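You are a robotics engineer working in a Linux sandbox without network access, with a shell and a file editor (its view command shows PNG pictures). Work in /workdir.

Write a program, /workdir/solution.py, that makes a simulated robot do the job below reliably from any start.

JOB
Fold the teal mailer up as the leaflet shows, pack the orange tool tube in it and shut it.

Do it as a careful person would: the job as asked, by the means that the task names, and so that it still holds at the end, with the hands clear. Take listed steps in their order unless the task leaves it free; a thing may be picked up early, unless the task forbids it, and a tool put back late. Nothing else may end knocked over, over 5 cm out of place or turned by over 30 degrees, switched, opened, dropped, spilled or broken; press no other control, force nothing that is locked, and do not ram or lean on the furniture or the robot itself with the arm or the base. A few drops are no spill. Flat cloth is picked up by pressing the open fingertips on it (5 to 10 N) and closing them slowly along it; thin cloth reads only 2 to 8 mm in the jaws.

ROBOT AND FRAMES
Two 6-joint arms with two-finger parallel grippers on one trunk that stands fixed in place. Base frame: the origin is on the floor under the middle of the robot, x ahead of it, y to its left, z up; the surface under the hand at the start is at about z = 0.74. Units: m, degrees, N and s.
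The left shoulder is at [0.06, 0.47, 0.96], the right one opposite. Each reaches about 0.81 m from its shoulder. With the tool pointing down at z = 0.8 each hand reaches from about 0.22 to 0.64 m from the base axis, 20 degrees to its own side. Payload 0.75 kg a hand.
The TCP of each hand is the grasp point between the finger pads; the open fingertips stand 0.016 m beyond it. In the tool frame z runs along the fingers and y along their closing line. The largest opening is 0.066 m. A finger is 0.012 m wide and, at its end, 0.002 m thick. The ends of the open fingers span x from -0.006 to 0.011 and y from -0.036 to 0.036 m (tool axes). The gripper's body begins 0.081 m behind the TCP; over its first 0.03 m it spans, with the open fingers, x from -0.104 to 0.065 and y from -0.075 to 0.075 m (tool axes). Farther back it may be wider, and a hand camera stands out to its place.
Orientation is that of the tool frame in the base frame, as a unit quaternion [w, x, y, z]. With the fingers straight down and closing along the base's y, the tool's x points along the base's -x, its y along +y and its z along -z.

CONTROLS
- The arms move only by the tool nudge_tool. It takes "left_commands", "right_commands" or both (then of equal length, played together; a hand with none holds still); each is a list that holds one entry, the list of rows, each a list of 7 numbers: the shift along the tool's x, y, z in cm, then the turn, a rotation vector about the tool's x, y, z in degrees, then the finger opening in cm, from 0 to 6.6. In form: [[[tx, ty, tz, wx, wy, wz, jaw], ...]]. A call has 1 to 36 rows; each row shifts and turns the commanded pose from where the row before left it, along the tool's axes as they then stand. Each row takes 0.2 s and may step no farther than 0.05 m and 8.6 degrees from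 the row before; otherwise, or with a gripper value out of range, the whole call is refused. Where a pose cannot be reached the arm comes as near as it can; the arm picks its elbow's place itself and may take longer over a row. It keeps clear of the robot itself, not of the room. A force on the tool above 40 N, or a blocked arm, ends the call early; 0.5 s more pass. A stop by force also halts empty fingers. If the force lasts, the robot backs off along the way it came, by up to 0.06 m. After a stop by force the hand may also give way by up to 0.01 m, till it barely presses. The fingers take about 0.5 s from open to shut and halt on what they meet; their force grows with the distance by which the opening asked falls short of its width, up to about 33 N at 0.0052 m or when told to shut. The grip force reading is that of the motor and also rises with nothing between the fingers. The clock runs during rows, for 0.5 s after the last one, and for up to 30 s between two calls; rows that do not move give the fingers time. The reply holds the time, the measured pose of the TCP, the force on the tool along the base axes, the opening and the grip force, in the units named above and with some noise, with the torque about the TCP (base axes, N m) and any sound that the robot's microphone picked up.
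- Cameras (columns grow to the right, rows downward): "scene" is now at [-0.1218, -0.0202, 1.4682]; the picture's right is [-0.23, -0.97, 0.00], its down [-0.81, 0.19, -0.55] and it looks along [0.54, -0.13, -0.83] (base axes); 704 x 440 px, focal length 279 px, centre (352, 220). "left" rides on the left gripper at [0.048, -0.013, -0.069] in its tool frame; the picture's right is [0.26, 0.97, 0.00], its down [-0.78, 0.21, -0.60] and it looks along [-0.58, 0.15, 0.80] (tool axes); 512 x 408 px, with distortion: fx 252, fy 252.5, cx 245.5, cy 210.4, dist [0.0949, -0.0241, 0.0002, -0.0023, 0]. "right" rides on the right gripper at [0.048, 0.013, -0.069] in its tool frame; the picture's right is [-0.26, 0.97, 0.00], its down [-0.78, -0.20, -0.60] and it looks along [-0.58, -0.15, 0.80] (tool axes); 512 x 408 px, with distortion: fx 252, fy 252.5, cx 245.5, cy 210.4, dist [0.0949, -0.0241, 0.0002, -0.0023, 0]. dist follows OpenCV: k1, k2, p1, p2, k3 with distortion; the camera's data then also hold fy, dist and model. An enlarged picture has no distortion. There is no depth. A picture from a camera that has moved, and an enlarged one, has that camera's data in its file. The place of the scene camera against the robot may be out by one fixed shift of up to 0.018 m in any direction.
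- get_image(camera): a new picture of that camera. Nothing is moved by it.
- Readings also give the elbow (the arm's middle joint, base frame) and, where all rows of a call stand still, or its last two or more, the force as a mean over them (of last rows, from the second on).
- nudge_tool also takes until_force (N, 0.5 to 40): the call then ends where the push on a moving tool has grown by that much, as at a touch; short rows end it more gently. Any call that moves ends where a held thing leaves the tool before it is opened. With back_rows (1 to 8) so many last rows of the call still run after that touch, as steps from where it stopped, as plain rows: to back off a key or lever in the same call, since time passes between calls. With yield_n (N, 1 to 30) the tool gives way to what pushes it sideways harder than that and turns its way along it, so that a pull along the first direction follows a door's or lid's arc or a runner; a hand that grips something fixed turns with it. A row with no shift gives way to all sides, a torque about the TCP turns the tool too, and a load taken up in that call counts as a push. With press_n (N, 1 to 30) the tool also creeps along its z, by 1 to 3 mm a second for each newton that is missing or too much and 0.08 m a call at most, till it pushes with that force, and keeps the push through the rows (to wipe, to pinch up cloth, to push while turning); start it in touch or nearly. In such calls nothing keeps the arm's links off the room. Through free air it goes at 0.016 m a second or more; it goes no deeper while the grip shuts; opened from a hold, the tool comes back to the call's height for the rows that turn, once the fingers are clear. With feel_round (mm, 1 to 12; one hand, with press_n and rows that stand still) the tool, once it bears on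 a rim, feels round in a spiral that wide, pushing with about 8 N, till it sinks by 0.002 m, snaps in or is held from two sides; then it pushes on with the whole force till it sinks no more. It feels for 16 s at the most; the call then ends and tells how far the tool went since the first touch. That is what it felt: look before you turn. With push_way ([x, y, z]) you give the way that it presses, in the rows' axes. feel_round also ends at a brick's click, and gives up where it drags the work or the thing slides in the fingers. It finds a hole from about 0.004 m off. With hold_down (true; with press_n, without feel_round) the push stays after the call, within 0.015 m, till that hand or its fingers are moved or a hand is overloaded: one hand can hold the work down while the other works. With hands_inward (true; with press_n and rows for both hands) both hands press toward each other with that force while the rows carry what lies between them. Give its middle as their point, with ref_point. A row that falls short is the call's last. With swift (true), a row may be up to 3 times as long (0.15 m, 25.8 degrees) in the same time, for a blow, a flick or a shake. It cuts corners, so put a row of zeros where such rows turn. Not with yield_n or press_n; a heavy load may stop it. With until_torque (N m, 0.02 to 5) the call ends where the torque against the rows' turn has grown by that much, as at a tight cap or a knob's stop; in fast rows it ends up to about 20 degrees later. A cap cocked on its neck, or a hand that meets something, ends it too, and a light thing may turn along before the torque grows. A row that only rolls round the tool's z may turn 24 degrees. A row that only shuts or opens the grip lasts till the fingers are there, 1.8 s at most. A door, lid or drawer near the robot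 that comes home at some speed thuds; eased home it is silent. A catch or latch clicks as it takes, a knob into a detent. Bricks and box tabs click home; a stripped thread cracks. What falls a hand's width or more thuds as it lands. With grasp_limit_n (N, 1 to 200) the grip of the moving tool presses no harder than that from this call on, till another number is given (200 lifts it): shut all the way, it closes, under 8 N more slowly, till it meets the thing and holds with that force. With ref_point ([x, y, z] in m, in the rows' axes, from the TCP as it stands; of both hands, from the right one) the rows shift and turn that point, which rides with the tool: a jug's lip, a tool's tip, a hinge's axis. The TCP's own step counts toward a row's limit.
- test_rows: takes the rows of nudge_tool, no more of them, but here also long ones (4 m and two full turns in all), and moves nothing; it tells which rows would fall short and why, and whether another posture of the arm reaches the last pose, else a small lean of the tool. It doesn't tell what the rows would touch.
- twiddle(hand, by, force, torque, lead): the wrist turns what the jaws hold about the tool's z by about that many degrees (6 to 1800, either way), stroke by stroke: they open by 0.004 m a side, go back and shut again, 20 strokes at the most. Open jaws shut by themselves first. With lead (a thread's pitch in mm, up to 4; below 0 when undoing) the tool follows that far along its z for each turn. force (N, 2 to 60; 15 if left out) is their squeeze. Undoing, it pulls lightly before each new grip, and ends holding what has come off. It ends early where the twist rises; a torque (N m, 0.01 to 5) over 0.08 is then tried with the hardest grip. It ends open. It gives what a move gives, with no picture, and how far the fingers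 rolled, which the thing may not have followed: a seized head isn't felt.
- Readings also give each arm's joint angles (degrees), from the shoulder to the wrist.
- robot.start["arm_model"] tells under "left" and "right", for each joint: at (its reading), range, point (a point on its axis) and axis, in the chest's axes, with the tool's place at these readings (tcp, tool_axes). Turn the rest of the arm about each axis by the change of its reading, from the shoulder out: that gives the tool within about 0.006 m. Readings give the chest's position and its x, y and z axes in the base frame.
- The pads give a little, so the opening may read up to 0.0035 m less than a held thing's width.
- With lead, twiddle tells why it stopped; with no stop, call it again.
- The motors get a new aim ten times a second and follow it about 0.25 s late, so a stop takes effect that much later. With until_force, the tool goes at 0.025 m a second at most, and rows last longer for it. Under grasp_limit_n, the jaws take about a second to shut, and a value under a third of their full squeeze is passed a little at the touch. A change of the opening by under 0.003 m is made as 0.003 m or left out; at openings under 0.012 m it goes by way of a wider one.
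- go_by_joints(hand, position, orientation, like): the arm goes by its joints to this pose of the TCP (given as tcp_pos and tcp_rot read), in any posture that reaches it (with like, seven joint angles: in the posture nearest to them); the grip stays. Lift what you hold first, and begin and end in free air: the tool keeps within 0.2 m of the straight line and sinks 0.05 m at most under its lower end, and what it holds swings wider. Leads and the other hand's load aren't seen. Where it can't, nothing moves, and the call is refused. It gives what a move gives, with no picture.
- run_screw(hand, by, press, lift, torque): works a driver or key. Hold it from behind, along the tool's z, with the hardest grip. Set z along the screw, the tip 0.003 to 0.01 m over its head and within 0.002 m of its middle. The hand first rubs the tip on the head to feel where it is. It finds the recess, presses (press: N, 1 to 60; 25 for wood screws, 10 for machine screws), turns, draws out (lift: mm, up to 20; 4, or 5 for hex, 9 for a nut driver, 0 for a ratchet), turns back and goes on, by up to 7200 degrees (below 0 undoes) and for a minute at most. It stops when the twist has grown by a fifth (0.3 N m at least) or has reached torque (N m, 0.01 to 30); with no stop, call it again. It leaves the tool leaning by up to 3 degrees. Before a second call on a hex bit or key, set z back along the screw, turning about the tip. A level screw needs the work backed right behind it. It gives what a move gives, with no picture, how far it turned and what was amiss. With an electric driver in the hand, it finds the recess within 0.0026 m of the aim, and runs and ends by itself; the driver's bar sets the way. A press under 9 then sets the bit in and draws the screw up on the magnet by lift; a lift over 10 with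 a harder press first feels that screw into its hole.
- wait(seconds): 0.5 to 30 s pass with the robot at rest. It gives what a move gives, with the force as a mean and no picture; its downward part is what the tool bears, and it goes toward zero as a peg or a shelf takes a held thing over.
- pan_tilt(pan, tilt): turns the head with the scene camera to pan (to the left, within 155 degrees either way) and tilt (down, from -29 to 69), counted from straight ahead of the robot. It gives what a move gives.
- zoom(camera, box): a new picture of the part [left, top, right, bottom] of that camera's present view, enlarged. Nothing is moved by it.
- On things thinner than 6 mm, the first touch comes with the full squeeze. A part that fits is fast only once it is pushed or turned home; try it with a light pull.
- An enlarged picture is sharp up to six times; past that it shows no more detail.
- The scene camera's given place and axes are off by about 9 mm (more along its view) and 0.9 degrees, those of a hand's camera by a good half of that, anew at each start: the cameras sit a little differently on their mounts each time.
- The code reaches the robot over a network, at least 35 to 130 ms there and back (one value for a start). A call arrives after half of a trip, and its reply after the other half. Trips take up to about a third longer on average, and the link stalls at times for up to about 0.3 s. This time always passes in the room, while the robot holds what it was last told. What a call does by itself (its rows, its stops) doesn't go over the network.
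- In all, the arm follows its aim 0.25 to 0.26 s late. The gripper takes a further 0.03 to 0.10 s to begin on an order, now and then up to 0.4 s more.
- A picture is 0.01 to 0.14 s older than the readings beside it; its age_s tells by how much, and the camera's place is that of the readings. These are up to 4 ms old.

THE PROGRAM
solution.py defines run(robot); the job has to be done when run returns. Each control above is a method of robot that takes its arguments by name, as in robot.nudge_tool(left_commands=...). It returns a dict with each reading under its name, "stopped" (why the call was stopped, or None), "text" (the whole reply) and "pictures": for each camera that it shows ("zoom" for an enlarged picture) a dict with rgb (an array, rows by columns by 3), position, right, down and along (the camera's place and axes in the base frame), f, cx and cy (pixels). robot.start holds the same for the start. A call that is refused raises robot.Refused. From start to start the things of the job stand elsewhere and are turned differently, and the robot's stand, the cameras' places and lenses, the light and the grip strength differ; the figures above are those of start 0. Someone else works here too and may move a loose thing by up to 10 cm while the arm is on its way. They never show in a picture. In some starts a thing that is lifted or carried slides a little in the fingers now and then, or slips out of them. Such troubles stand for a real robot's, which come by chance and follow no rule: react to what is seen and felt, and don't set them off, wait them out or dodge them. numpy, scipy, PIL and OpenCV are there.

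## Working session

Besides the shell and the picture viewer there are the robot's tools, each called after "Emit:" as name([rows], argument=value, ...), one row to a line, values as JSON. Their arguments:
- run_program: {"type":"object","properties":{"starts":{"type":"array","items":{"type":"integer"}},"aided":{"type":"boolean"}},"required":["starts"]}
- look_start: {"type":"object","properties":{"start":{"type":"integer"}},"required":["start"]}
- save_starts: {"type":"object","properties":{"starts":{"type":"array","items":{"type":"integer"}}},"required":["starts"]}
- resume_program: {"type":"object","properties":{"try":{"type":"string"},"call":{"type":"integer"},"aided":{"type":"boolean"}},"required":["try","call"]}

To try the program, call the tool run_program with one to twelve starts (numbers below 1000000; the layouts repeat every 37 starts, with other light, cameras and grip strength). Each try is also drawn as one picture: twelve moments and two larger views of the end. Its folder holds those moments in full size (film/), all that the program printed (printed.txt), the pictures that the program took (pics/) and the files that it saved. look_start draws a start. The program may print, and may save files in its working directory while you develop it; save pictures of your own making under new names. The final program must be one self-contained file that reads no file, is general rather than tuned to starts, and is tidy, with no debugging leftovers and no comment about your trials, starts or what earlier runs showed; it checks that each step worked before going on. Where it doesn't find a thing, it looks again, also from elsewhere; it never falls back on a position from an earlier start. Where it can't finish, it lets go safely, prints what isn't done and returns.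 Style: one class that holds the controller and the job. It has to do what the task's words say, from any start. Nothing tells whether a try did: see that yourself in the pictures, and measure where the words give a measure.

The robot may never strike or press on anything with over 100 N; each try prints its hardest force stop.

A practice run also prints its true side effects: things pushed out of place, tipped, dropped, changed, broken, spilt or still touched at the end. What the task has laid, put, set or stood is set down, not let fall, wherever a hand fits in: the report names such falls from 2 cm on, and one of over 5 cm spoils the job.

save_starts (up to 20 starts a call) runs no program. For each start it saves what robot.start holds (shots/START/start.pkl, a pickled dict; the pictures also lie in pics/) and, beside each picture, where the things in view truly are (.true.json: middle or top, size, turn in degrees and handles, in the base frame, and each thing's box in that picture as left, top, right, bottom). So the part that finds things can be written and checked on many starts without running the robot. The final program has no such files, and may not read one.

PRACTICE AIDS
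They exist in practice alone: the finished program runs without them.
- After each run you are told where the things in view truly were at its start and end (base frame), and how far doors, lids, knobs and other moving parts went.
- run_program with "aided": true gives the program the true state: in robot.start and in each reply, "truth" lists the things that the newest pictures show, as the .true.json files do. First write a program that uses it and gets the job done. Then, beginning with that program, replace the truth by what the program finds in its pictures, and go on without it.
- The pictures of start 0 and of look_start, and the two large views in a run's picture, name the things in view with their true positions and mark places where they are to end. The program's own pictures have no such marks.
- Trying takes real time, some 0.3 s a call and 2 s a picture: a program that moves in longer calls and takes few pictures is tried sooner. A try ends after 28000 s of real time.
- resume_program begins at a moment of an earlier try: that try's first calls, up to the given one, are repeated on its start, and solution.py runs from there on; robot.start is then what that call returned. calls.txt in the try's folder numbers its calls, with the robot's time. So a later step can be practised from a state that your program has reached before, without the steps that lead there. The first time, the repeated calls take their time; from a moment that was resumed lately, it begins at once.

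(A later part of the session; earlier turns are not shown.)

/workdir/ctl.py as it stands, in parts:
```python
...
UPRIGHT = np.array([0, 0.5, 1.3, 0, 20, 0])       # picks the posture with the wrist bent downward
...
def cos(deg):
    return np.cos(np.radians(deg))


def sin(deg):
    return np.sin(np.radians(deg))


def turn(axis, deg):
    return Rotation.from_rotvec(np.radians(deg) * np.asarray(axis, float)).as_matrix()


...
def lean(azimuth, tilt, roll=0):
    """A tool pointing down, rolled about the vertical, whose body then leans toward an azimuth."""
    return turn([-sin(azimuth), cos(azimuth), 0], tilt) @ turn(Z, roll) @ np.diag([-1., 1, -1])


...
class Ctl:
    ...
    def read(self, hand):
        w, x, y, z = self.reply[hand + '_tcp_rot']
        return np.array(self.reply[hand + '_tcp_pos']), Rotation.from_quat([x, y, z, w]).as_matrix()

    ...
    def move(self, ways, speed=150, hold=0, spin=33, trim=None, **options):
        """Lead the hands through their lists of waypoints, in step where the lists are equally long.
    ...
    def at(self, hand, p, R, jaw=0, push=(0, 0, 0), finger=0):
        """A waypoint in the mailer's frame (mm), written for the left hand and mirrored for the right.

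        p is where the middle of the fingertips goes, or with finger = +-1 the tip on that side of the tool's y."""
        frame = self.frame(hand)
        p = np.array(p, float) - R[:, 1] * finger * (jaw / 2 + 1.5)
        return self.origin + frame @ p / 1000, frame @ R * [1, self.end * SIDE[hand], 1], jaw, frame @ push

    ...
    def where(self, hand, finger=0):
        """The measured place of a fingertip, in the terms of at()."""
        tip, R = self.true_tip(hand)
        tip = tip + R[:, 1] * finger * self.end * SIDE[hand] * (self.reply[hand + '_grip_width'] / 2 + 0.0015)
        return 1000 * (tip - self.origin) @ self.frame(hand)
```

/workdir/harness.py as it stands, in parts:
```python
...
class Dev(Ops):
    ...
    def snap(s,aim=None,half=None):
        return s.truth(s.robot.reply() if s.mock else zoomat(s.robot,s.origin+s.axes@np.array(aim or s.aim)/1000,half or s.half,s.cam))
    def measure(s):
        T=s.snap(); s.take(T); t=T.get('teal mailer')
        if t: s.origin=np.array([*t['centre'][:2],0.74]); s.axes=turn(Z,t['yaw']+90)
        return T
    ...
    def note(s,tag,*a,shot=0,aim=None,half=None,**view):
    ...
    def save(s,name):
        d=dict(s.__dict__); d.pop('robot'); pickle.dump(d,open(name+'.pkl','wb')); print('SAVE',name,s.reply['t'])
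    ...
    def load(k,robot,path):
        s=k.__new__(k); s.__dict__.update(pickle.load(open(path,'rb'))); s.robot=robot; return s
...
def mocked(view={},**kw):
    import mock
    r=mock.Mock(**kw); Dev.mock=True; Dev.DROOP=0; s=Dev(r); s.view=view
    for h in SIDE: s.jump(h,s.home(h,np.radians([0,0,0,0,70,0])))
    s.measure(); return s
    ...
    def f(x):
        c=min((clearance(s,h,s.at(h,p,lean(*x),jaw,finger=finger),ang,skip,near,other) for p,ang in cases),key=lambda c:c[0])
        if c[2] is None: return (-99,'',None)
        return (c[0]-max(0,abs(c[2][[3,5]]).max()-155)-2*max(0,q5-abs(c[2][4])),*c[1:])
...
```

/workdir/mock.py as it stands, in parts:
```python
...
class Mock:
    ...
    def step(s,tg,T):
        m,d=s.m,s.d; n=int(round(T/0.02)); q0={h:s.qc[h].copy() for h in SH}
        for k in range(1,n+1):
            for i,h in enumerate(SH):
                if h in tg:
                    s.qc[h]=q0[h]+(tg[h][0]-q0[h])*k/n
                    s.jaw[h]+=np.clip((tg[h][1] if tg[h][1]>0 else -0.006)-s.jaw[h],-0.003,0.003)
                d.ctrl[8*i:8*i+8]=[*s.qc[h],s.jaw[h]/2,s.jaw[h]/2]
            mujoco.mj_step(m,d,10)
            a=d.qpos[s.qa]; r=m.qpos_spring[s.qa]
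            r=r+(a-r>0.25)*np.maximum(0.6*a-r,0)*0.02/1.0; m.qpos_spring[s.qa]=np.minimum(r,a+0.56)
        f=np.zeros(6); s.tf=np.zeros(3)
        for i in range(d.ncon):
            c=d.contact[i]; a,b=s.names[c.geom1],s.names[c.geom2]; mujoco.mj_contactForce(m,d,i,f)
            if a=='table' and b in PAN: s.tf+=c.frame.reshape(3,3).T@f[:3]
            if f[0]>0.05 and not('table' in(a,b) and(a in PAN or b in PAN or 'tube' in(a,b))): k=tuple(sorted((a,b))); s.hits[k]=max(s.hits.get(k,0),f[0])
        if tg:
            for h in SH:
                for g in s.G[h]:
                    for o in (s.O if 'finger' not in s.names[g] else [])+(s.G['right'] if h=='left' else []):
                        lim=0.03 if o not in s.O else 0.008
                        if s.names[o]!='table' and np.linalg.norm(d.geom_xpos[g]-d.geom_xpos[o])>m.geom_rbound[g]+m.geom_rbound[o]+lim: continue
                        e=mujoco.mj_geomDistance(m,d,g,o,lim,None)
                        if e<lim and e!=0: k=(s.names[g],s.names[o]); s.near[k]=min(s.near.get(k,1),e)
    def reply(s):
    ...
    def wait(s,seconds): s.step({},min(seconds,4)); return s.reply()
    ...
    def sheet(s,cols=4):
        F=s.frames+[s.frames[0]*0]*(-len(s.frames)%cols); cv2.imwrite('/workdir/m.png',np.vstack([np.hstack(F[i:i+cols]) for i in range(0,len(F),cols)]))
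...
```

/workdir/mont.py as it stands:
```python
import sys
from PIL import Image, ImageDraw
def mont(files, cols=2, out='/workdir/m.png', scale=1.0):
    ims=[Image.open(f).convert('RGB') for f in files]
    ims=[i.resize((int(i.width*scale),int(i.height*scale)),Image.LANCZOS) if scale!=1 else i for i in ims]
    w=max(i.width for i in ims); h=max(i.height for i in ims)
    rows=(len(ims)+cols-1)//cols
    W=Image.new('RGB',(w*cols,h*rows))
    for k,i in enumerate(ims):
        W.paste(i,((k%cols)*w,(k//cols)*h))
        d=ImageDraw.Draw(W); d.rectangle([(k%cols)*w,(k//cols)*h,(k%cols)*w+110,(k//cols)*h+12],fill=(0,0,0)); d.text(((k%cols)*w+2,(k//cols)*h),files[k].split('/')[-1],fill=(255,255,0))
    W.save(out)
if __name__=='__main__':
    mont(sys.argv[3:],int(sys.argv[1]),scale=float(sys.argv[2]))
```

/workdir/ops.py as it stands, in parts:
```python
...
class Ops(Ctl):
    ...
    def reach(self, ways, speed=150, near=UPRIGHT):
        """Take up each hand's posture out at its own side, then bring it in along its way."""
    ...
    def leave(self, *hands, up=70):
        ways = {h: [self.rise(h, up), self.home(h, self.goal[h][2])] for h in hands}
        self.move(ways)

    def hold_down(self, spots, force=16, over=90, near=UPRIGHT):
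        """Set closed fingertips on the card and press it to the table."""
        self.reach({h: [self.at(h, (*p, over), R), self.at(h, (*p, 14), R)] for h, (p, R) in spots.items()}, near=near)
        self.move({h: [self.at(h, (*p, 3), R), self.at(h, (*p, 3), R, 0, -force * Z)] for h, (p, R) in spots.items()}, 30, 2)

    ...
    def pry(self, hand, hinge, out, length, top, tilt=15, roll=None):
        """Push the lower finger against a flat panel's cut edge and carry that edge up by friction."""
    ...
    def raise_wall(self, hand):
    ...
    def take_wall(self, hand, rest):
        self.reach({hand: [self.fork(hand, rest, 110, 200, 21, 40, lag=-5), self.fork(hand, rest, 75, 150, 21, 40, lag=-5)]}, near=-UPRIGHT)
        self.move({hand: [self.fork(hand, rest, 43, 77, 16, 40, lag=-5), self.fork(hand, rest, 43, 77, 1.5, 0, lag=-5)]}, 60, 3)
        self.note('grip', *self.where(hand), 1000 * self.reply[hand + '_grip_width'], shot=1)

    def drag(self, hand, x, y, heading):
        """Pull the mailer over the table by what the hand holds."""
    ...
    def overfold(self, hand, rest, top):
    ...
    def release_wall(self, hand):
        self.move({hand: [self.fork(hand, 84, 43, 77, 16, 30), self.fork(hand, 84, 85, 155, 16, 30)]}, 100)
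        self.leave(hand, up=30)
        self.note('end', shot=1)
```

Emit:
resume_program(try="027_start18", call=46, aided=true)

```text
start 18: the program crashed; ended at 86 s after 1 calls; force stops 0; side effects: none; picture: runs/028_start18/film.png
truly, at the start (base frame, m): teal mailer middle [0.322, -0.048, 0.741], turned -89.0 degrees; orange tool tube middle [0.538, 0.152, 0.753], turned -7.0 degrees; teal mailer inside top [0.326, -0.048, 0.743], turned -89.0 degrees; teal mailer right back ear middle [0.406, -0.161, 0.741], turned to 0.0 degrees (shut 90.0, open 0.0); teal mailer right wall top middle [0.325, -0.198, 0.741], turned to 0.0 degrees (shut 90.0, open 0.0); teal mailer right outer wall middle [0.325, -0.168, 0.741], turned to -0.0 degrees (shut 90.0, open 0.0); teal mailer right inner wall middle [0.326, -0.228, 0.741], turned to 0.0 degrees (shut 90.0, open 0.0); teal mailer left wall top middle [0.319, 0.101, 0.741], turned to 0.0 degrees (shut 90.0, open 0.0); teal mailer left inner wall middle [0.319, 0.131, 0.741], turned to 0.0 degrees (shut 90.0, open 0.0); teal mailer left outer wall middle [0.32, 0.072, 0.741], turned to -0.0 degrees (shut 90.0, open 0.0); teal mailer right lid wing middle [0.49, -0.146, 0.741], turned to 0.0 degrees (shut 90.0, open 0.0); teal mailer right front ear middle [0.243, -0.165, 0.741], turned to -0.0 degrees (shut 90.0, open 0.0); teal mailer left back ear middle [0.402, 0.068, 0.741], turned to 0.0 degrees (shut 90.0, open 0.0); teal mailer back wall middle [0.406, -0.047, 0.741], turned to -0.0 degrees (shut 90.0, open 0.0); teal mailer left front ear middle [0.238, 0.065, 0.741], turned to -0.0 degrees (shut 90.0, open 0.0); teal mailer lid middle [0.487, -0.045, 0.741], turned to -0.0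 degrees (shut 90.0, open 0.0)
truly, at the end (base frame, m): teal mailer middle [0.29, -0.025, 0.741], turned -90.0 degrees; orange tool tube middle [0.538, 0.152, 0.753], turned -7.0 degrees; teal mailer inside top [0.294, -0.025, 0.743], turned -90.0 degrees; red hose plug middle [0.385, -0.419, 0.747], turned 0.0 degrees; blue hose plug middle [0.43, -0.444, 0.747], turned 0.0 degrees; yellow hose plug middle [0.475, -0.439, 0.747], turned 0.0 degrees; teal mailer right lid wing middle [0.424, -0.126, 0.819], turned to 0.0 degrees (shut 90.0, open 0.0); green hose plug middle [0.34, -0.549, 0.747], turned 0.0 degrees; teal mailer right inner wall middle [0.291, -0.205, 0.742], turned to -0.0 degrees (shut 90.0, open 0.0); teal mailer right back ear middle [0.365, -0.14, 0.759], turned to 0.0 degrees (shut 90.0, open 0.0); teal mailer right wall top middle [0.291, -0.175, 0.742], turned to 0.2 degrees (shut 90.0, open 0.0); teal mailer left lid wing middle [0.423, 0.077, 0.819], turned to 0.0 degrees (shut 90.0, open 0.0); teal mailer tuck flap middle [0.477, -0.024, 0.873], turned to -0.0 degrees (shut 90.0, open 0.0); teal mailer right outer wall middle [0.291, -0.145, 0.742], turned to 0.0 degrees (shut 90.0, open 0.0); teal mailer lid middle [0.423, -0.024, 0.818], turned to 0.3 degrees (shut 90.0, open 0.0); teal mailer left back ear middle [0.359, 0.089, 0.764], turned to 15.8 degrees (shut 90.0, open 0.0)
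truly, parts that move: teal mailer right back ear turns from 90 (shut) to 0 (open) degrees: 0 at the start, 0 to 0 on the way, 0 at the end; teal mailer right wall top turns from 90 (shut) to 0 (open) degrees: 0 at the start, 0 to 0.2 on the way, 0.2 at the end; teal mailer right outer wall turns from 90 (shut) to 0 (open) degrees: -0 at the start, -0 to -0 on the way, 0 at the end; teal mailer right inner wall turns from 90 (shut) to 0 (open) degrees: 0 at the start, 0 to 0 on the way, -0 at the end; teal mailer left wall top turns from 90 (shut) to 0 (open) degrees: 0 at the start, 0 to 0.2 on the way, 0.2 at the end; teal mailer left inner wall turns from 90 (shut) to 0 (open) degrees: 0 at the start, 0 to 0 on the way, -0 at the end; teal mailer left outer wall turns from 90 (shut) to 0 (open) degrees: -0 at the start, -0 to 0.1 on the way, 0 at the end; teal mailer right lid wing turns from 90 (shut) to 0 (open) degrees: 0 at the start, 0 to 0 on the way, 0 at the end
peek lbe=16 llw=0 l=0 rbe=0 riw=-0 rlw=0 row=0 rwt=0 tf=-0
Traceback (most recent call last):
  File "solution.py", line 5, in run
    a=s.peek('back wall',(70,0,20)); s.take_wall('left',a); s.drag('left',0.36,-0.02,0); s.overfold('left',a,138); s.drag('left',0.42,-0.02,0); s.release_wall('left'); s.measure(); s.peek('back wall',(60,0,20)); s.save('c')
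  File "/workdir/harness.py", line 20, in peek
    T=s.snap(aim,half); s.take(T); print('peek',' '.join(f"{ab(k)}={x['now']:.0f}" for k,x in sorted(T.items()) if 'now' in x)); return s.ang[key]
                                                                                                                                        ~~~~~^^^^^
KeyError: 'back wall'
```

```bash
cd /workdir && ls runs/027_start18/pics | tail -8; f=$(ls runs/027_start18/pics/*zoom*.png | tail -1); cat ${f%.png}.json; cp $f m.png
```

```text
040_zoom.json
040_zoom.png
049_zoom.json
049_zoom.png
058_zoom.json
058_zoom.png
059_zoom.json
059_zoom.png
{"position": [-0.1131, -0.04, 1.4857], "right": [-0.3913, -0.9202, 0.0], "down": [-0.6607, 0.281, -0.6961], "along": [0.6406, -0.2724, -0.7179], "f": 1106.2, "cx": 611.2, "cy": -80.4, "age_s": 0.046}
```

View /workdir/m.png

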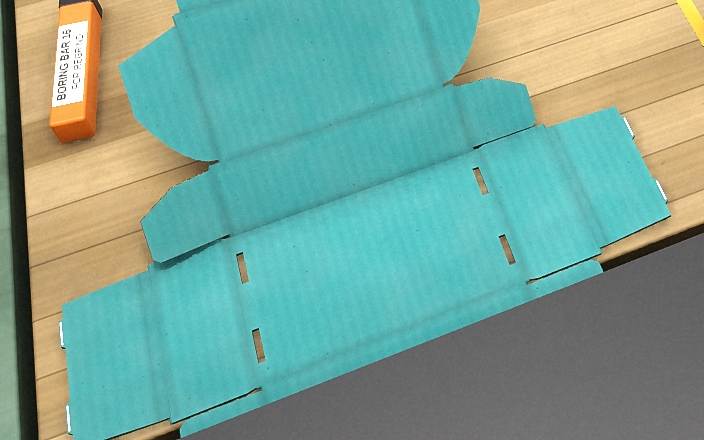

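```bash
cd /workdir && cat > solution.py <<'E'
import sys; sys.path.insert(0,'/workdir')
from harness import *
def run(robot):
    s=Dev.load(robot,'/workdir/runs/027_start18/b.pkl'); s.half=45; s.aim=(0,30,40)
    a=46; s.take_wall('left',a); s.drag('left',0.36,-0.02,0); s.overfold('left',a,138); s.drag('left',0.42,-0.02,0); s.release_wall('left'); s.measure(); s.save('c')
E
```

```text
(no output)
```

Emit:
resume_program(try="027_start18", call=46, aided=true)

```text
start 18: the program ran to its end; ended at 125 s after 25 calls; force stops 0; side effects: none; picture: runs/029_start18/film.png
truly, at the start (base frame, m): teal mailer middle [0.322, -0.048, 0.741], turned -89.0 degrees; orange tool tube middle [0.538, 0.152, 0.753], turned -7.0 degrees; teal mailer inside top [0.326, -0.048, 0.743], turned -89.0 degrees; teal mailer right back ear middle [0.406, -0.161, 0.741], turned to 0.0 degrees (shut 90.0, open 0.0); teal mailer right wall top middle [0.325, -0.198, 0.741], turned to 0.0 degrees (shut 90.0, open 0.0); teal mailer right outer wall middle [0.325, -0.168, 0.741], turned to -0.0 degrees (shut 90.0, open 0.0); teal mailer right inner wall middle [0.326, -0.228, 0.741], turned to 0.0 degrees (shut 90.0, open 0.0); teal mailer left wall top middle [0.319, 0.101, 0.741], turned to 0.0 degrees (shut 90.0, open 0.0); teal mailer left inner wall middle [0.319, 0.131, 0.741], turned to 0.0 degrees (shut 90.0, open 0.0); teal mailer left outer wall middle [0.32, 0.072, 0.741], turned to -0.0 degrees (shut 90.0, open 0.0); teal mailer right lid wing middle [0.49, -0.146, 0.741], turned to 0.0 degrees (shut 90.0, open 0.0); teal mailer right front ear middle [0.243, -0.165, 0.741], turned to -0.0 degrees (shut 90.0, open 0.0); teal mailer left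 back ear middle [0.402, 0.068, 0.741], turned to 0.0 degrees (shut 90.0, open 0.0); teal mailer back wall middle [0.406, -0.047, 0.741], turned to -0.0 degrees (shut 90.0, open 0.0); teal mailer left front ear middle [0.238, 0.065, 0.741], turned to -0.0 degrees (shut 90.0, open 0.0); teal mailer lid middle [0.487, -0.045, 0.741], turned to -0.0 degrees (shut 90.0, open 0.0)
truly, at the end (base frame, m): teal mailer middle [0.425, -0.027, 0.741], turned -90.0 degrees; orange tool tube middle [0.577, 0.154, 0.753], turned -7.0 degrees; teal mailer inside top [0.429, -0.027, 0.743], turned -90.0 degrees; red hose plug middle [0.385, -0.419, 0.747], turned 0.0 degrees; blue hose plug middle [0.43, -0.444, 0.747], turned 0.0 degrees; yellow hose plug middle [0.475, -0.439, 0.747], turned 0.0 degrees; teal mailer right lid wing middle [0.495, -0.128, 0.85], turned to 0.0 degrees (shut 90.0, open 0.0); teal mailer left lid wing middle [0.494, 0.075, 0.85], turned to -0.7 degrees (shut 90.0, open 0.0); teal mailer right inner wall middle [0.426, -0.206, 0.742], turned to -0.0 degrees (shut 90.0, open 0.0); teal mailer tuck flap middle [0.504, -0.026, 0.926], turned to -0.0 degrees (shut 90.0, open 0.0); green hose plug middle [0.34, -0.549, 0.747], turned 0.0 degrees; teal mailer right wall top middle [0.425, -0.177, 0.742], turned to 0.2 degrees (shut 90.0, open 0.0); teal mailer right back ear middle [0.485, -0.141, 0.766], turned to -0.3 degrees (shut 90.0, open 0.0); teal mailer right outer wall middle [0.425, -0.147, 0.742], turned to 0.1 degrees (shut 90.0, open 0.0); teal mailer right front ear middle [0.344, -0.142, 0.742], turned to 0.8 degrees (shut 90.0, open 0.0); teal mailer lid middle [0.495, -0.026, 0.849], turned to 0.6 degrees (shut 90.0, open 0.0)
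truly, parts that move: teal mailer right back ear turns from 90 (shut) to 0 (open) degrees: 0 at the start, -11.5 to 0 on the way, -0.3 at the end; teal mailer right wall top turns from 90 (shut) to 0 (open) degrees: 0 at the start, 0 to 0.2 on the way, 0.2 at the end; teal mailer right outer wall turns from 90 (shut) to 0 (open) degrees: -0 at the start, -0 to 1 on the way, 0.1 at the end; teal mailer right inner wall turns from 90 (shut) to 0 (open) degrees: 0 at the start, 0 to 0 on the way, -0 at the end; teal mailer left wall top turns from 90 (shut) to 0 (open) degrees: 0 at the start, 0 to 1.5 on the way, 1.2 at the end; teal mailer left inner wall turns from 90 (shut) to 0 (open) degrees: 0 at the start, 0 to 0 on the way, -0 at the end; teal mailer left outer wall turns from 90 (shut) to 0 (open) degrees: -0 at the start, -1.2 to 2.6 on the way, 0.7 at the end; teal mailer right lid wing turns from 90 (shut) to 0 (open) degrees: 0 at the start, 0 to 0 on the way, 0 at the end
grip 84.1 74.8 35.5 3.2 | bw=46 lbe=16 llw=4 l=2 row=1 | M[-5 -7  1] 1 t0 lerr[-2 -2  3]
dragged 84.7 74.3 38.3 | bw=47 lbe=16 llw=4 l=2 row=1 | M[-2 -9  2] 3 t1 lerr[-2 -2  4] rerr[-1  0  2]
115 33.4 74.8 44.7 | bw=113 lbe=7 llw=1 low=-1 lwt=2 l=2 row=1 | M[-8 -5  1] -1 t0 lerr[-5 -2  4] rerr[0 0 4]
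over 127.0 7.0 2.8 28.6 75.7 38.6 | bw=125 lbe=1 lwt=1 l=-1 row=1 | M[-5 -3  0] -2 t0 lerr[-2 -1  3] rerr[0 0 4]
over 138.0 9.8 2.6 23.5 75.3 32.9 | bw=135 lbe=-1 llw=-2 lwt=1 l=-2 rbe=-1 | M[-4 -4  0] -3 t0 lerr[-1 -2  2] rerr[0 0 4]
over 138.0 12.4 1.6 22.6 75.5 31.9 | bw=137 lbe=-4 llw=-3 lwt=1 l=-3 rbe=-3 | M[-4 -4  0] -3 t0 lerr[-2 -2  1] rerr[0 0 4]
over 138.0 14.0 0.4 21.6 75.5 30.7 | bw=138 lbe=-5 llw=-4 lwt=1 l=-4 rbe=-5 | M[-4 -4  0] -3 t0 lerr[-3 -2  0] rerr[ 0 -1  4]
back 61.0 76.2 47.6 | bw=90 lbe=-1 lfe=2 llw=-1 low=3 lwt=1 l=1 | M[ 4 -7  5] 0 t3 lerr[ 0 -1  3] rerr[0 0 5]
dragged 61.4 76.3 47.3 | bw=90 lbe=-1 lfe=2 llw=-1 low=2 lwt=1 l=1 | M[ 4 -7  4] 0 t2 rerr[0 0 6]
end  | llw=-1 l=1 rfe=1 | M[ 5 -7  0] 0 t0 rerr[ 0 -1  6]
SAVE c 125.0
```

```bash
cd /workdir && tail -1 runs/029_start18/calls.txt; cat > solution.py <<'E'
import sys; sys.path.insert(0,'/workdir')
from harness import *
def run(robot):
    s=Dev.load(robot,'/workdir/runs/029_start18/c.pkl'); s.half=40; s.aim=(-30,40,20); s.end=-1
    s.raise_wall('left'); s.measure(); s.save('d')
    a=s.ang.get('front wall',48); s.take_wall('left',a); s.overfold('left',a,138); s.release_wall('left'); s.aim=(0,0,50); s.half=48; s.measure(); s.save('e')
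E
```

```text
71 125.2 s zoom
```

Emit:
resume_program(try="029_start18", call=71, aided=true)

```text
start 18: the program ran to its end; ended at 230 s after 55 calls; force stops 0; side effects: none; picture: runs/030_start18/film.png
truly, at the start (base frame, m): teal mailer middle [0.322, -0.048, 0.741], turned -89.0 degrees; orange tool tube middle [0.538, 0.152, 0.753], turned -7.0 degrees; teal mailer inside top [0.326, -0.048, 0.743], turned -89.0 degrees; teal mailer right back ear middle [0.406, -0.161, 0.741], turned to 0.0 degrees (shut 90.0, open 0.0); teal mailer right wall top middle [0.325, -0.198, 0.741], turned to 0.0 degrees (shut 90.0, open 0.0); teal mailer right outer wall middle [0.325, -0.168, 0.741], turned to -0.0 degrees (shut 90.0, open 0.0); teal mailer right inner wall middle [0.326, -0.228, 0.741], turned to 0.0 degrees (shut 90.0, open 0.0); teal mailer left wall top middle [0.319, 0.101, 0.741], turned to 0.0 degrees (shut 90.0, open 0.0); teal mailer left inner wall middle [0.319, 0.131, 0.741], turned to 0.0 degrees (shut 90.0, open 0.0); teal mailer left outer wall middle [0.32, 0.072, 0.741], turned to -0.0 degrees (shut 90.0, open 0.0); teal mailer right lid wing middle [0.49, -0.146, 0.741], turned to 0.0 degrees (shut 90.0, open 0.0); teal mailer right front ear middle [0.243, -0.165, 0.741], turned to -0.0 degrees (shut 90.0, open 0.0); teal mailer left back ear middle [0.402, 0.068, 0.741], turned to 0.0 degrees (shut 90.0, open 0.0); teal mailer back wall middle [0.406, -0.047, 0.741], turned to -0.0 degrees (shut 90.0, open 0.0); teal mailer left front ear middle [0.238, 0.065, 0.741], turned to -0.0 degrees (shut 90.0, open 0.0); teal mailer lid middle [0.487, -0.045, 0.741], turned to -0.0 degrees (shut 90.0, open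 0.0)
truly, at the end (base frame, m): teal mailer middle [0.42, -0.03, 0.742], turned -88.0 degrees; orange tool tube middle [0.577, 0.154, 0.753], turned -7.0 degrees; teal mailer inside top [0.424, -0.03, 0.743], turned -88.0 degrees; red hose plug middle [0.385, -0.419, 0.747], turned 0.0 degrees; blue hose plug middle [0.43, -0.444, 0.747], turned 0.0 degrees; yellow hose plug middle [0.475, -0.439, 0.747], turned 0.0 degrees; green hose plug middle [0.34, -0.549, 0.747], turned 0.0 degrees; teal mailer right inner wall middle [0.426, -0.209, 0.742], turned to -0.0 degrees (shut 90.0, open 0.0); teal mailer right lid wing middle [0.507, -0.128, 0.847], turned to 0.0 degrees (shut 90.0, open 0.0); teal mailer right wall top middle [0.425, -0.18, 0.742], turned to 0.1 degrees (shut 90.0, open 0.0); teal mailer right front ear middle [0.363, -0.146, 0.766], turned to -1.3 degrees (shut 90.0, open 0.0); teal mailer right outer wall middle [0.424, -0.15, 0.742], turned to -0.1 degrees (shut 90.0, open 0.0); teal mailer right back ear middle [0.487, -0.142, 0.766], turned to -0.3 degrees (shut 90.0, open 0.0); teal mailer tuck flap middle [0.523, -0.027, 0.921], turned to -0.0 degrees (shut 90.0, open 0.0); teal mailer left lid wing middle [0.501, 0.074, 0.847], turned to -0.7 degrees (shut 90.0, open 0.0); teal mailer lid middle [0.504, -0.027, 0.846], turned to 0.4 degrees (shut 90.0, open 0.0)
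truly, parts that move: teal mailer right back ear turns from 90 (shut) to 0 (open) degrees: 0 at the start, -11.5 to 0 on the way, -0.3 at the end; teal mailer right wall top turns from 90 (shut) to 0 (open) degrees: 0 at the start, 0 to 0.2 on the way, 0.1 at the end; teal mailer right outer wall turns from 90 (shut) to 0 (open) degrees: -0 at the start, -0.1 to 1 on the way, -0.1 at the end; teal mailer right inner wall turns from 90 (shut) to 0 (open) degrees: 0 at the start, 0 to 0 on the way, -0 at the end; teal mailer left wall top turns from 90 (shut) to 0 (open) degrees: 0 at the start, 0 to 2.1 on the way, 1.1 at the end; teal mailer left inner wall turns from 90 (shut) to 0 (open) degrees: 0 at the start, 0 to 0 on the way, -0 at the end; teal mailer left outer wall turns from 90 (shut) to 0 (open) degrees: -0 at the start, -1.6 to 2.6 on the way, 0.8 at the end; teal mailer right lid wing turns from 90 (shut) to 0 (open) degrees: 0 at the start, 0 to 0 on the way, 0 at the end
pry -0.7 -1.4
ear  | bw=82 lbe=-1 lfe=17 llw=-1 low=1 lwt=1 l=1 rfe=1 | M[ 0 -1  0] 1 t0 lerr[ 0 -3  0]
under 92.6 92.0 0.4 | bw=82 fw=2 lbe=-1 lfe=34 llw=-1 low=1 lwt=1 l=1 rfe=1 | M[0 0 0] 1 t0 lerr[ 2  3 -2]
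up 92.6 93.4 13.4 | bw=82 fw=24 lbe=-1 lfe=24 llw=-1 low=1 lwt=1 l=1 rfe=1 | M[ 0 -1  0] 1 t0 lerr[ -6   4 -13]
in 96.9 80.6 1.9 | bw=82 fw=13 lbe=-1 lfe=27 llw=-1 low=1 lwt=1 l=1 rfe=1 | M[ 0 -1  0] 1 t0 lerr[ 2  4 -5]
arc 61.4 74.0 46.7 | bw=82 fw=89 lbe=-1 lfe=18 llw=-1 low=1 lwt=1 l=1 rfe=1 | M[ 0 -1  0] 1 t0 lerr[ 1 -3  4] lF[-5  1  4]
end  | llw=-1 l=1 rfe=1 | M[ 0 -1  0] 1 t0 rerr[ 1  3 -1]
SAVE d 194.1
grip 82.5 76.5 36.4 2.9 | bw=80 fw=52 lbe=-1 lfe=15 llw=-1 low=1 lwt=1 rfe=1 | M[-6 -7  1] -5 t0 lerr[3 0 3]
115 36.0 82.0 42.3 | bw=77 fw=111 lbe=-1 lfe=9 llw=-1 low=-2 lwt=2 rfe=1 | M[4 6 1] 0 t0 lerr[2 5 2]
over 127.0 7.0 0.8 29.4 81.8 36.6 | bw=77 fw=123 lbe=-1 lfe=1 llw=-1 lwt=1 rfe=1 | M[3 6 0] 1 t0 lerr[1 5 1]
over 138.0 7.8 0.6 22.9 81.8 30.8 | bw=76 fw=135 lbe=-1 llw=-1 lwt=1 | M[3 6 0] 1 t0 lerr[2 5 0]
over 138.0 8.3 0.5 22.8 81.8 30.7 | bw=76 fw=135 lbe=-1 llw=-1 lwt=1 rfe=-1 | M[3 6 0] 1 t0 lerr[2 5 0]
over 138.0 8.8 0.4 22.8 81.7 30.7 | bw=76 fw=135 lbe=-1 llw=-1 lwt=1 rfe=-1 | M[3 6 0] 1 t0 lerr[2 5 0]
back 61.5 76.2 46.0 | bw=75 fw=90 lbe=-1 lfe=6 llw=-1 low=2 lwt=1 rfe=-1 | M[-6 -2  6] 0 t3
end  | llw=-1 rfe=-1 | M[-5 -2  1] 1 t0 rerr[-2  1  0]
SAVE e 229.8
```

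```bash
cd /workdir && ls runs/030_start18/pics/*zoom*.png | wc -l; python mont.py 3 0.6 $(ls runs/030_start18/pics/*zoom*.png | sed -n '5p;6p;8p;9p;12p;16p')
```

```text
17
```

View /workdir/m.png

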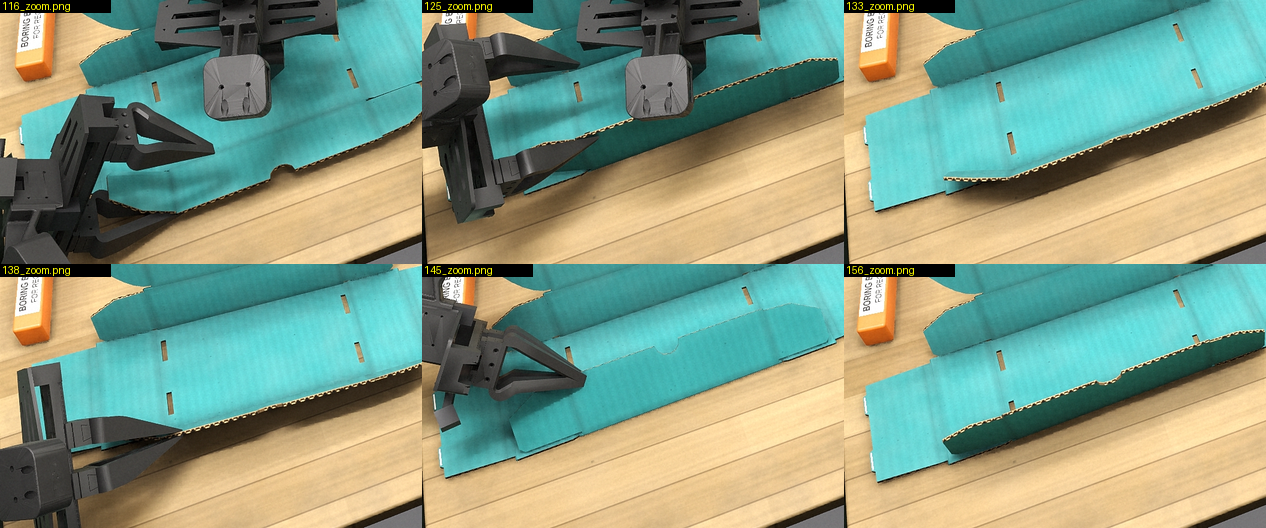

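```bash
cd /workdir && tail -1 runs/030_start18/calls.txt; cat > solution.py <<'E'
import sys; sys.path.insert(0,'/workdir')
from harness import *
def run(robot):
    s=Dev.load(robot,'/workdir/runs/030_start18/e.pkl')
    for i in range(7):
        T=s.snap(); f=lambda k,u:np.degrees(np.arctan2(T[k]['centre'][2]-T['teal mailer']['centre'][2],abs((s.axes.T@(np.array(T[k]['centre'])-T['teal mailer']['centre']))[0])-0.0565)).round(1) if k in T else None
        print(s.reply['t'],f('tuck flap',1),f('right front ear',-1),T.get('front wall',{}).get('now'),T['teal mailer']['centre'],T['teal mailer']['tilt'])
        s.reply=robot.wait(seconds=20)
E
```

```text
126 229.9 s zoom
```

Emit:
resume_program(try="030_start18", call=126, aided=true)

```text
start 18: the program ran to its end; ended at 375 s after 14 calls; force stops 0; side effects: none; picture: runs/031_start18/film.png
truly, at the start (base frame, m): teal mailer middle [0.322, -0.048, 0.741], turned -89.0 degrees; orange tool tube middle [0.538, 0.152, 0.753], turned -7.0 degrees; teal mailer inside top [0.326, -0.048, 0.743], turned -89.0 degrees; teal mailer right back ear middle [0.406, -0.161, 0.741], turned to 0.0 degrees (shut 90.0, open 0.0); teal mailer right wall top middle [0.325, -0.198, 0.741], turned to 0.0 degrees (shut 90.0, open 0.0); teal mailer right outer wall middle [0.325, -0.168, 0.741], turned to -0.0 degrees (shut 90.0, open 0.0); teal mailer right inner wall middle [0.326, -0.228, 0.741], turned to 0.0 degrees (shut 90.0, open 0.0); teal mailer left wall top middle [0.319, 0.101, 0.741], turned to 0.0 degrees (shut 90.0, open 0.0); teal mailer left inner wall middle [0.319, 0.131, 0.741], turned to 0.0 degrees (shut 90.0, open 0.0); teal mailer left outer wall middle [0.32, 0.072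, 0.741], turned to -0.0 degrees (shut 90.0, open 0.0); teal mailer right lid wing middle [0.49, -0.146, 0.741], turned to 0.0 degrees (shut 90.0, open 0.0); teal mailer right front ear middle [0.243, -0.165, 0.741], turned to -0.0 degrees (shut 90.0, open 0.0); teal mailer left back ear middle [0.402, 0.068, 0.741], turned to 0.0 degrees (shut 90.0, open 0.0); teal mailer back wall middle [0.406, -0.047, 0.741], turned to -0.0 degrees (shut 90.0, open 0.0); teal mailer left front ear middle [0.238, 0.065, 0.741], turned to -0.0 degrees (shut 90.0, open 0.0); teal mailer lid middle [0.487, -0.045, 0.741], turned to -0.0 degrees (shut 90.0, open 0.0)
truly, at the end (base frame, m): teal mailer middle [0.42, -0.03, 0.742], turned -88.0 degrees; orange tool tube middle [0.577, 0.154, 0.753], turned -7.0 degrees; teal mailer inside top [0.424, -0.03, 0.743], turned -88.0 degrees; red hose plug middle [0.385, -0.419, 0.747], turned 0.0 degrees; blue hose plug middle [0.43, -0.444, 0.747], turned 0.0 degrees; yellow hose plug middle [0.475, -0.439, 0.747], turned 0.0 degrees; green hose plug middle [0.34, -0.549, 0.747], turned 0.0 degrees; teal mailer right inner wall middle [0.425, -0.209, 0.742], turned to -0.0 degrees (shut 90.0, open 0.0); teal mailer right lid wing middle [0.507, -0.129, 0.847], turned to 0.0 degrees (shut 90.0, open 0.0); teal mailer right wall top middle [0.424, -0.18, 0.742], turned to 0.1 degrees (shut 90.0, open 0.0); teal mailer right front ear middle [0.362, -0.146, 0.766], turned to -1.2 degrees (shut 90.0, open 0.0); teal mailer right outer wall middle [0.423, -0.15, 0.742], turned to -0.0 degrees (shut 90.0, open 0.0); teal mailer right back ear middle [0.486, -0.143, 0.766], turned to -0.3 degrees (shut 90.0, open 0.0); teal mailer tuck flap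 middle [0.524, -0.027, 0.921], turned to -0.0 degrees (shut 90.0, open 0.0); teal mailer left lid wing middle [0.502, 0.073, 0.847], turned to -0.7 degrees (shut 90.0, open 0.0); teal mailer lid middle [0.504, -0.028, 0.846], turned to 0.4 degrees (shut 90.0, open 0.0)
truly, parts that move: teal mailer right back ear turns from 90 (shut) to 0 (open) degrees: 0 at the start, -0.3 to 0 on the way, -0.3 at the end; teal mailer right wall top turns from 90 (shut) to 0 (open) degrees: 0 at the start, 0 to 0.2 on the way, 0.1 at the end; teal mailer right outer wall turns from 90 (shut) to 0 (open) degrees: -0 at the start, -0 to 0.4 on the way, -0 at the end; teal mailer right inner wall turns from 90 (shut) to 0 (open) degrees: 0 at the start, 0 to 0 on the way, -0 at the end; teal mailer left wall top turns from 90 (shut) to 0 (open) degrees: 0 at the start, 0 to 2.2 on the way, 1 at the end; teal mailer left inner wall turns from 90 (shut) to 0 (open) degrees: 0 at the start, 0 to 0 on the way, -0 at the end; teal mailer left outer wall turns from 90 (shut) to 0 (open) degrees: -0 at the start, -1.5 to 2.3 on the way, 0.7 at the end; teal mailer right lid wing turns from 90 (shut) to 0 (open) degrees: 0 at the start, 0 to 0 on the way, 0 at the end
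229.8 75.1 77.1 None [0.42, -0.03, 0.742] 0
251.0 75.1 77.1 None [0.42, -0.03, 0.742] 0
271.7 75.1 77.1 None [0.42, -0.03, 0.742] 0
292.3 75.1 77.1 None [0.42, -0.03, 0.742] 0
313.0 75.1 77.1 None [0.42, -0.03, 0.742] 0
333.6 75.1 77.1 None [0.42, -0.03, 0.742] 0
354.3 75.1 77.1 None [0.42, -0.03, 0.742] 0
```

```bash
cd /workdir
sed -i 's/np.maximum(0.6\*a-r,0)/np.maximum(0.555*a-r,0)/' mock.py
cat >> ops.py <<'E'

    def hold_floor(self, hand):
        self.end = 1
        self.hold_down({hand: ((-12, 15), lean(90, 30, 90))})

    def fold_ear(self, hand, wall):
        """Sweep the ear inward with one finger, then pinch it flat against its wall."""
        F = turn(-Y, wall)
        R = F @ turn(Z, -29) @ lean(90, 90)

        def way(n, v, jaw=36, push=(0, 0, 0), r=34):
            return self.at(hand, np.array([56.5, 0, 1.5]) + F @ [r, v, n], R, jaw, F @ push, finger=-1)

        self.reach({hand: [way(-14, 200, r=110), way(-14, 160, r=58)]}, near=-UPRIGHT)
        self.move({hand: [way(-12, 116)]}, 60, 1)
        self.note('behind', *self.where(hand, -1), shot=1)
        self.move({hand: [way(*a, push=(0, -f * sin(e), f * cos(e))) for *a, f, e in (
            (2, 116, 1, 10), (15, 110, 2, 35), (23, 100, 3, 65), (24, 88, 4, 95), (20, 76, 6, 125))]}, 30, 3)
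        self.note('swept', *self.where(hand, -1), shot=1)
        self.move({hand: [way(3, 76, 0, (0, -3, 0))]}, hold=3)
        self.reply = self.robot.wait(seconds=8)
        self.note('pinched', *self.where(hand), 1000 * self.reply[hand + '_grip_width'], shot=1)
        self.move({hand: [way(20, 76), way(22, 100), way(22, 160, r=75)]}, 50)
        self.leave(hand, up=30)
        self.note('end', shot=1)
E
cat > m1.py <<'E'
from harness import *
s=mocked(dict(az=135,el=25,half=0.2),x=0.42,y=-0.03,yaw=0,tube=(.3,.6,0),ang={'back wall':75,'front wall':77}); s.qh='left'; s.robot.m.geom('leaflet').pos[0]=0.595
try:
    s.hold_floor('right'); s.note('held',shot=1)
    s.fold_ear('left',75); s.end=-1; s.fold_ear('left',77)
except Trouble as e: print(e)
s.robot.sheet(3)
E
time python m1.py | cut -c1-300
```

```text
held  | bw=74 fw=77 row=1 | M[1 2 0] -0 t0 lerr[ 3  1 -3] rerr[0 2 3] T[-5 -7 29]  [-15  -5 112   0  70   0]
behind 82.5 125.2 28.1 | bw=74 fw=77 row=1 | M[2 3 0] -0 t0 lerr[ 6  9 -3] rerr[1 4 3] T[-2 -3 25] [leaflet|L rail 14] NEAR [L rail|leaflet -0] [-22  60  69 105 -63 -75]
swept 71.4 122.1 37.1 | bw=75 fw=77 lbe=8 low=1 row=1 | M[2 3 0] -0 t0 lerr[25 47 -2] rerr[2 4 3] T[-1 -2 24] [leaflet|L rail 126] [L back ear|L f-1 1] NEAR [L rail|leaflet -0] [R rail|lid 4] [R rail|R wing 4] [-28  57  74 101 -58 -75]
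pinched 91.5 119.6 35.6 -2.6 | bw=74 fw=77 lbe=3 low=1 row=1 | M[2 3 0] -0 t0 lerr[28 44  1] rerr[3 5 3] T[-1 -1 24] [leaflet|L rail 59] NEAR [L rail|leaflet -0] [-28  56  74 101 -58 -74]
end  | bw=74 fw=77 lbe=7 low=1 row=1 | M[2 3 0] 0 t0 rerr[3 5 3] T[ 0  0 22] [leaflet|L rail 54] [L back ear|L f-1 1] NEAR [L rail|leaflet -0] [R rail|lid -0] [R rail|R wing 0] [-15  -5 112 106 -65 -72]
behind 76.0 116.2 30.2 | bw=74 fw=77 lbe=7 low=1 row=1 | M[2 3 0] 0 t0 rerr[3 5 3] T[-1  0 24]  [-39  37 127  51 -51   1]
swept 47.0 76.3 34.7 | bw=74 fw=73 lbe=7 lfe=144 low=1 | M[2 3 0] 0 t0 lerr[-2  0 -4] rerr[3 5 3] T[ 0  6 25] [L f1|L front ear 9] [-41  39 116  56 -45  -8]
pinched 61.7 74.0 32.3 2.5 | bw=74 fw=77 lbe=7 lfe=180 low=1 row=1 | M[2 2 0] 0 t0 lerr[ 1 -2 -3] rerr[3 5 3] T[ 1 -1 24] [L f1|L front ear 20] [front|L f1 12] [front|L f-1 24] [L f-1|L front ear 7] [-41  39 116  56 -45  -8]
end  | bw=74 fw=77 lbe=7 lfe=99 low=1 row=1 | M[2 3 0] 0 t0 rerr[3 5 3] T[ 0 -1 23] [L f1|L front ear 3] [-15  -5 112  66 -50  -8]
real	0m2.466s
user	0m2.536s
sys	0m0.057s
```

```bash
cd /workdir && python - <<'E'
s=open('ops.py').read()
s=s.replace("((-12, 15), lean(90, 30, 90))","((-22, 15), lean(90, 30, 90))")
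s=s.replace("[way(-14, 200, r=110), way(-14, 160, r=58)]","[way(-10, 200, 0, r=110), way(-10, 160, 0, r=58)]").replace("[way(-12, 116)]","[way(-9, 116, 0)]")
s=s.replace("""(2, 116, 1, 10), (15, 110, 2, 35), (23, 100, 3, 65), (24, 88, 4, 95), (20, 76, 6, 125))""","""(2, 116, 14, 1, 10), (15, 110, 28, 2, 35), (23, 100, 36, 3, 65), (24, 88, 36, 4, 95), (20, 76, 36, 6, 125))""")
open('ops.py','w').write(s)
E
sed -i 's/x=0.42/x=0.385/' m1.py; python m1.py | cut -c1-300
```

```text
held  | bw=74 fw=77 row=1 | M[1 2 0] 0 t0 lerr[ 3  1 -3] rerr[0 2 3] T[-5 -8 29]  [-15  -5 112   0  70   0]
behind 75.2 116.4 28.6 | bw=75 fw=77 lbe=4 row=1 | M[2 3 0] 0 t0 lerr[ 0  0 -3] rerr[1 4 3] T[-2 -2 22]  [-25  51  87  98 -59 -65]
swept 55.4 81.0 39.3 | bw=70 fw=77 lbe=138 low=1 l=-1 row=1 | M[2 2 0] -0 t0 lerr[9 5 0] rerr[2 4 3] T[-3  4 30] [L back ear|L f-1 8] [-30  52  84  96 -56 -68]
pinched 66.3 77.0 35.9 2.8 | bw=76 fw=77 lbe=179 row=1 | M[1 3 0] 0 t0 lerr[2 1 1] rerr[2 5 3] T[ 1  1 24] [L back ear|L f-1 20] [back|L f1 25] [back|L f-1 10] [L back ear|L f1 4] [-30  52  85  96 -56 -68]
end  | bw=74 fw=77 lbe=99 low=1 row=1 | M[2 3 0] 0 t0 rerr[2 5 3] T[ 0 -1 24] [L back ear|L f-1 3] [-15  -5 112 102 -62 -66]
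behind 74.3 116.1 30.8 | bw=74 fw=77 lbe=99 lfe=1 low=1 row=1 | M[2 3 0] 0 t0 rerr[3 6 3] T[ 0  0 24]  [-41  36 130  49 -51   2]
swept 47.4 75.8 35.6 | bw=74 fw=73 lbe=99 lfe=143 low=1 | M[2 2 0] 0 t0 lerr[-3  0 -3] rerr[3 5 3] T[ 1  5 28] [L f1|L front ear 9] [-45  37 122  48 -47  -2]
pinched 62.5 73.5 32.6 2.5 | bw=74 fw=77 lbe=99 lfe=180 low=1 row=1 | M[2 2 0] 0 t0 lerr[ 0 -2 -2] rerr[3 5 3] T[ 0  2 28] [L f1|L front ear 20] [front|L f1 12] [front|L f-1 24] [L f-1|L front ear 7] [-45  37 122  48 -47  -3]
end  | bw=74 fw=77 lbe=99 lfe=99 low=1 row=1 | M[2 2 0] 0 t0 rerr[3 5 3] T[ 0  0 23] [L f1|L front ear 4] [-15  -5 112  59 -51  -3]
```

View /workdir/m.png

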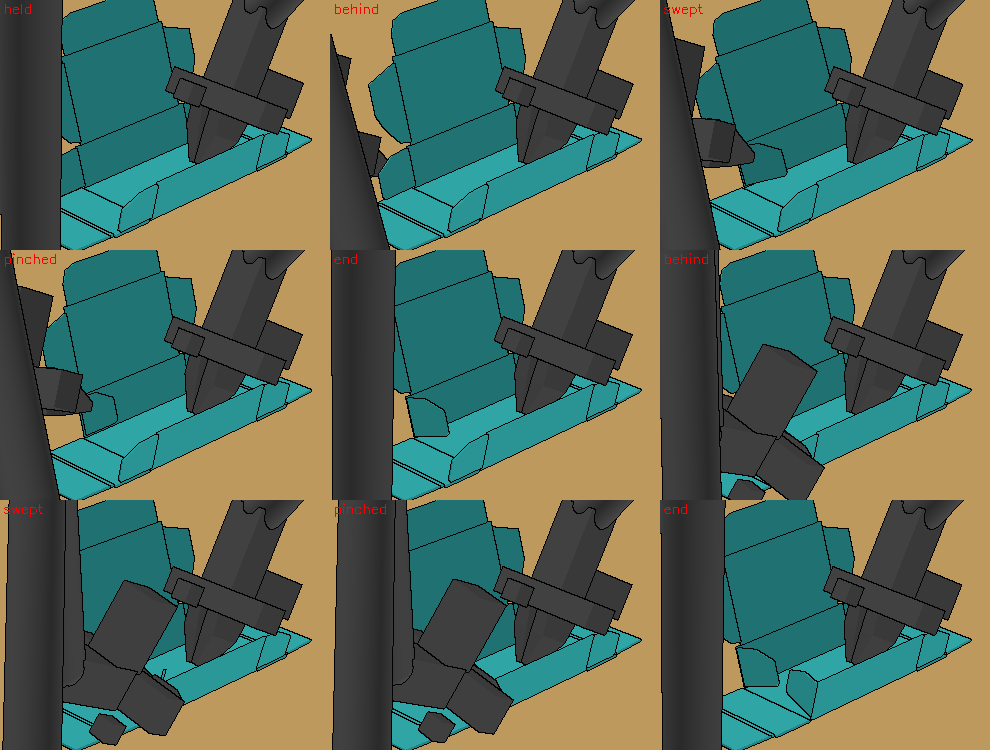

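```bash
cd /workdir && cat >> ops.py <<'E'

    def roller(self, hand, outer, bend, tilt, jaw, s=30, push=0, gap=0):
        """The inner fingertip on the side flap's last panel, with the outer wall and the double crease at these angles."""
        way = lambda a: np.array([0, cos(a), sin(a)])
        normal = way(outer + bend + 90)
        p = np.array([0, 93.5, 1.5]) + 53.5 * way(outer) + 7 * way(outer + bend / 2) + s * way(outer + bend) - (2.5 + gap) * normal
        return self.at(hand, p, lean(90, tilt), jaw, push * normal, finger=-1)

    def fold_side(self, hand):
        self.pry(hand, (0, 150), 90, 56.5, 60)
        self.note('pried', shot=1)
        way = lambda *a, **k: self.roller(hand, *a, **k)
        R = lean(90, 42)
        self.move({hand: [self.at(hand, (0, 225, 30), R), self.at(hand, (0, 210, 8), R), self.at(hand, (0, 195, 8), R)]}, 60, 1)
        self.note('under', *self.where(hand), shot=1)
        self.move({hand: [self.at(hand, (0, 182, 22), R, 0, (0, -3, 1)), way(20, 45, 48, 0, push=2), way(45, 50, 58, 14, push=3)]}, 30, 1)
        self.note('up', *self.where(hand, -1), shot=1)
        for a in ((70, 55, 62, 46), (90, 62, 55, 48), (90, 90, 40, 44), (90, 135, 16, 31)):
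            self.move({hand: [way(*a, s=27, push=4)]}, 30, 1, 20)
            self.note('roll', *a, *self.where(hand, -1), shot=1)
        self.move({hand: [self.at(hand, (0, 90, 28), lean(90, 6), 0)]}, 30, 3)
        self.note('pinch', *self.where(hand), 1000 * self.reply[hand + '_grip_width'], shot=1)
        print(self.reply['text'][-300:])
E
cat > m1.py <<'E'
from harness import *
s=mocked(dict(az=172,el=12,half=0.17,at=(0.385,0.07,0.81)),x=0.385,y=-0.03,yaw=0,tube=(.3,.6,0),ang={'back wall':75,'front wall':77,'back ear':97,'front ear':97}); s.robot.m.geom('leaflet').pos[0]=0.595
try:
    s.hold_floor('right')
    s.fold_side('left')
except Trouble as e: print(e)
s.robot.sheet(4)
E
time python m1.py | cut -c1-330
```

```text
pry 0.1 2.7 | bw=74 fw=77 lbe=97 lfe=97 liw=-2 low=2 lwt=-2 rbe=97 rfe=97 row=1 | M[2 3 0] 0 t0 lerr[-1  4  1] rerr[2 4 3] T[-2  1 26] [L f1|table 20] [L f1|L inner 5]
pried  | bw=74 fw=77 lbe=97 lfe=97 liw=8 low=2 lwt=11 rbe=97 rfe=97 row=1 | M[2 1 0] 0 t0 rerr[2 4 3] T[-1 -3 25] [L f1|L inner 7]
under -0.1 198.1 4.9 | bw=74 fw=77 lbe=97 lfe=97 liw=10 lwt=12 rbe=97 rfe=97 | M[2 1 0] 0 t0 lerr[ 0  3 -3] rerr[3 4 3] T[-3  2 26] [L f-1|L inner 2]
up -0.7 130.2 77.3 | bw=74 fw=77 lbe=97 lfe=97 liw=35 low=32 lwt=40 rbe=97 rfe=97 row=1 | M[-2  1  0] 3 t0 lerr[-1 -3  1] rerr[0 4 2] T[-10 -10  45] [L f-1|L inner 5] [L f1|L inner 5]
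roll 70.0 55.0 62.0 46.0 -2.4 93.5 83.6 | bw=74 fw=77 lbe=97 lfe=97 liw=65 low=17 lwt=73 rbe=97 rfe=97 row=2 | M[-6  0  0] 11 t0 lerr[-2 -4  1] rerr[-1  2  2] T[2 2 7] [L f-1|L inner 4] [L f1|L inner 7]
roll 90.0 62.0 55.0 48.0 -0.4 64.0 80.6 | bw=74 fw=77 lbe=103 lfe=97 liw=70 low=6 lwt=72 rbe=97 rfe=97 row=1 | M[-8  1  0] 14 t0 lerr[ 0 -3  5] rerr[-1  3  2] T[-2 -6 32] [L f1|L inner 4] [L back ear|L f1 1]
roll 90.0 90.0 40.0 44.0 2.0 63.0 65.1 | bw=73 fw=77 lbe=97 lfe=97 liw=70 llw=5 low=2 lwt=69 l=-1 rbe=97 rfe=97 row=1 | M[-7  1  0] 14 t0 lerr[1 1 3] rerr[0 3 3] T[-5 -3 31] [L f1|L inner 6] [L d405|L wing 6] NEAR [L d405|L wing -0]
roll 90.0 135.0 16.0 31.0 16.6 82.2 37.1 | bw=55 fw=77 lbe=97 lfe=97 liw=39 llw=50 low=16 lwt=40 l=2 rbe=97 rfe=97 row=1 | M[-6  1  0] 14 t0 lerr[15 16 -3] rerr[1 3 3] T[-1  7 33] [L d405|L wing 10] [L f1|L inner 3] [L d405|tuck flap 4] NEAR [L d405|L wing -0] [L d405|lid 4] [L d405|tuck flap -0]
pinch 18.3 98.3 32.5 3.1 | bw=68 fw=77 lbe=85 lfe=97 liw=39 llw=21 low=16 lwt=40 l=-15 rbe=97 rfe=97 row=1 tf=-1 | M[-3 -1  0] 11 t0 lerr[18  8  4] rerr[4 3 3] T[-1  7 40] [L d405|tuck flap 20] [L d405|L wing 6] [L back ear|L f-1 35] [L back ear|L f1 25] NEAR [L d405|lid 3] [L d405|tuck flap -0] [L d405|L wing -0]

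real	0m2.585s
user	0m2.697s
sys	0m0.040s
```

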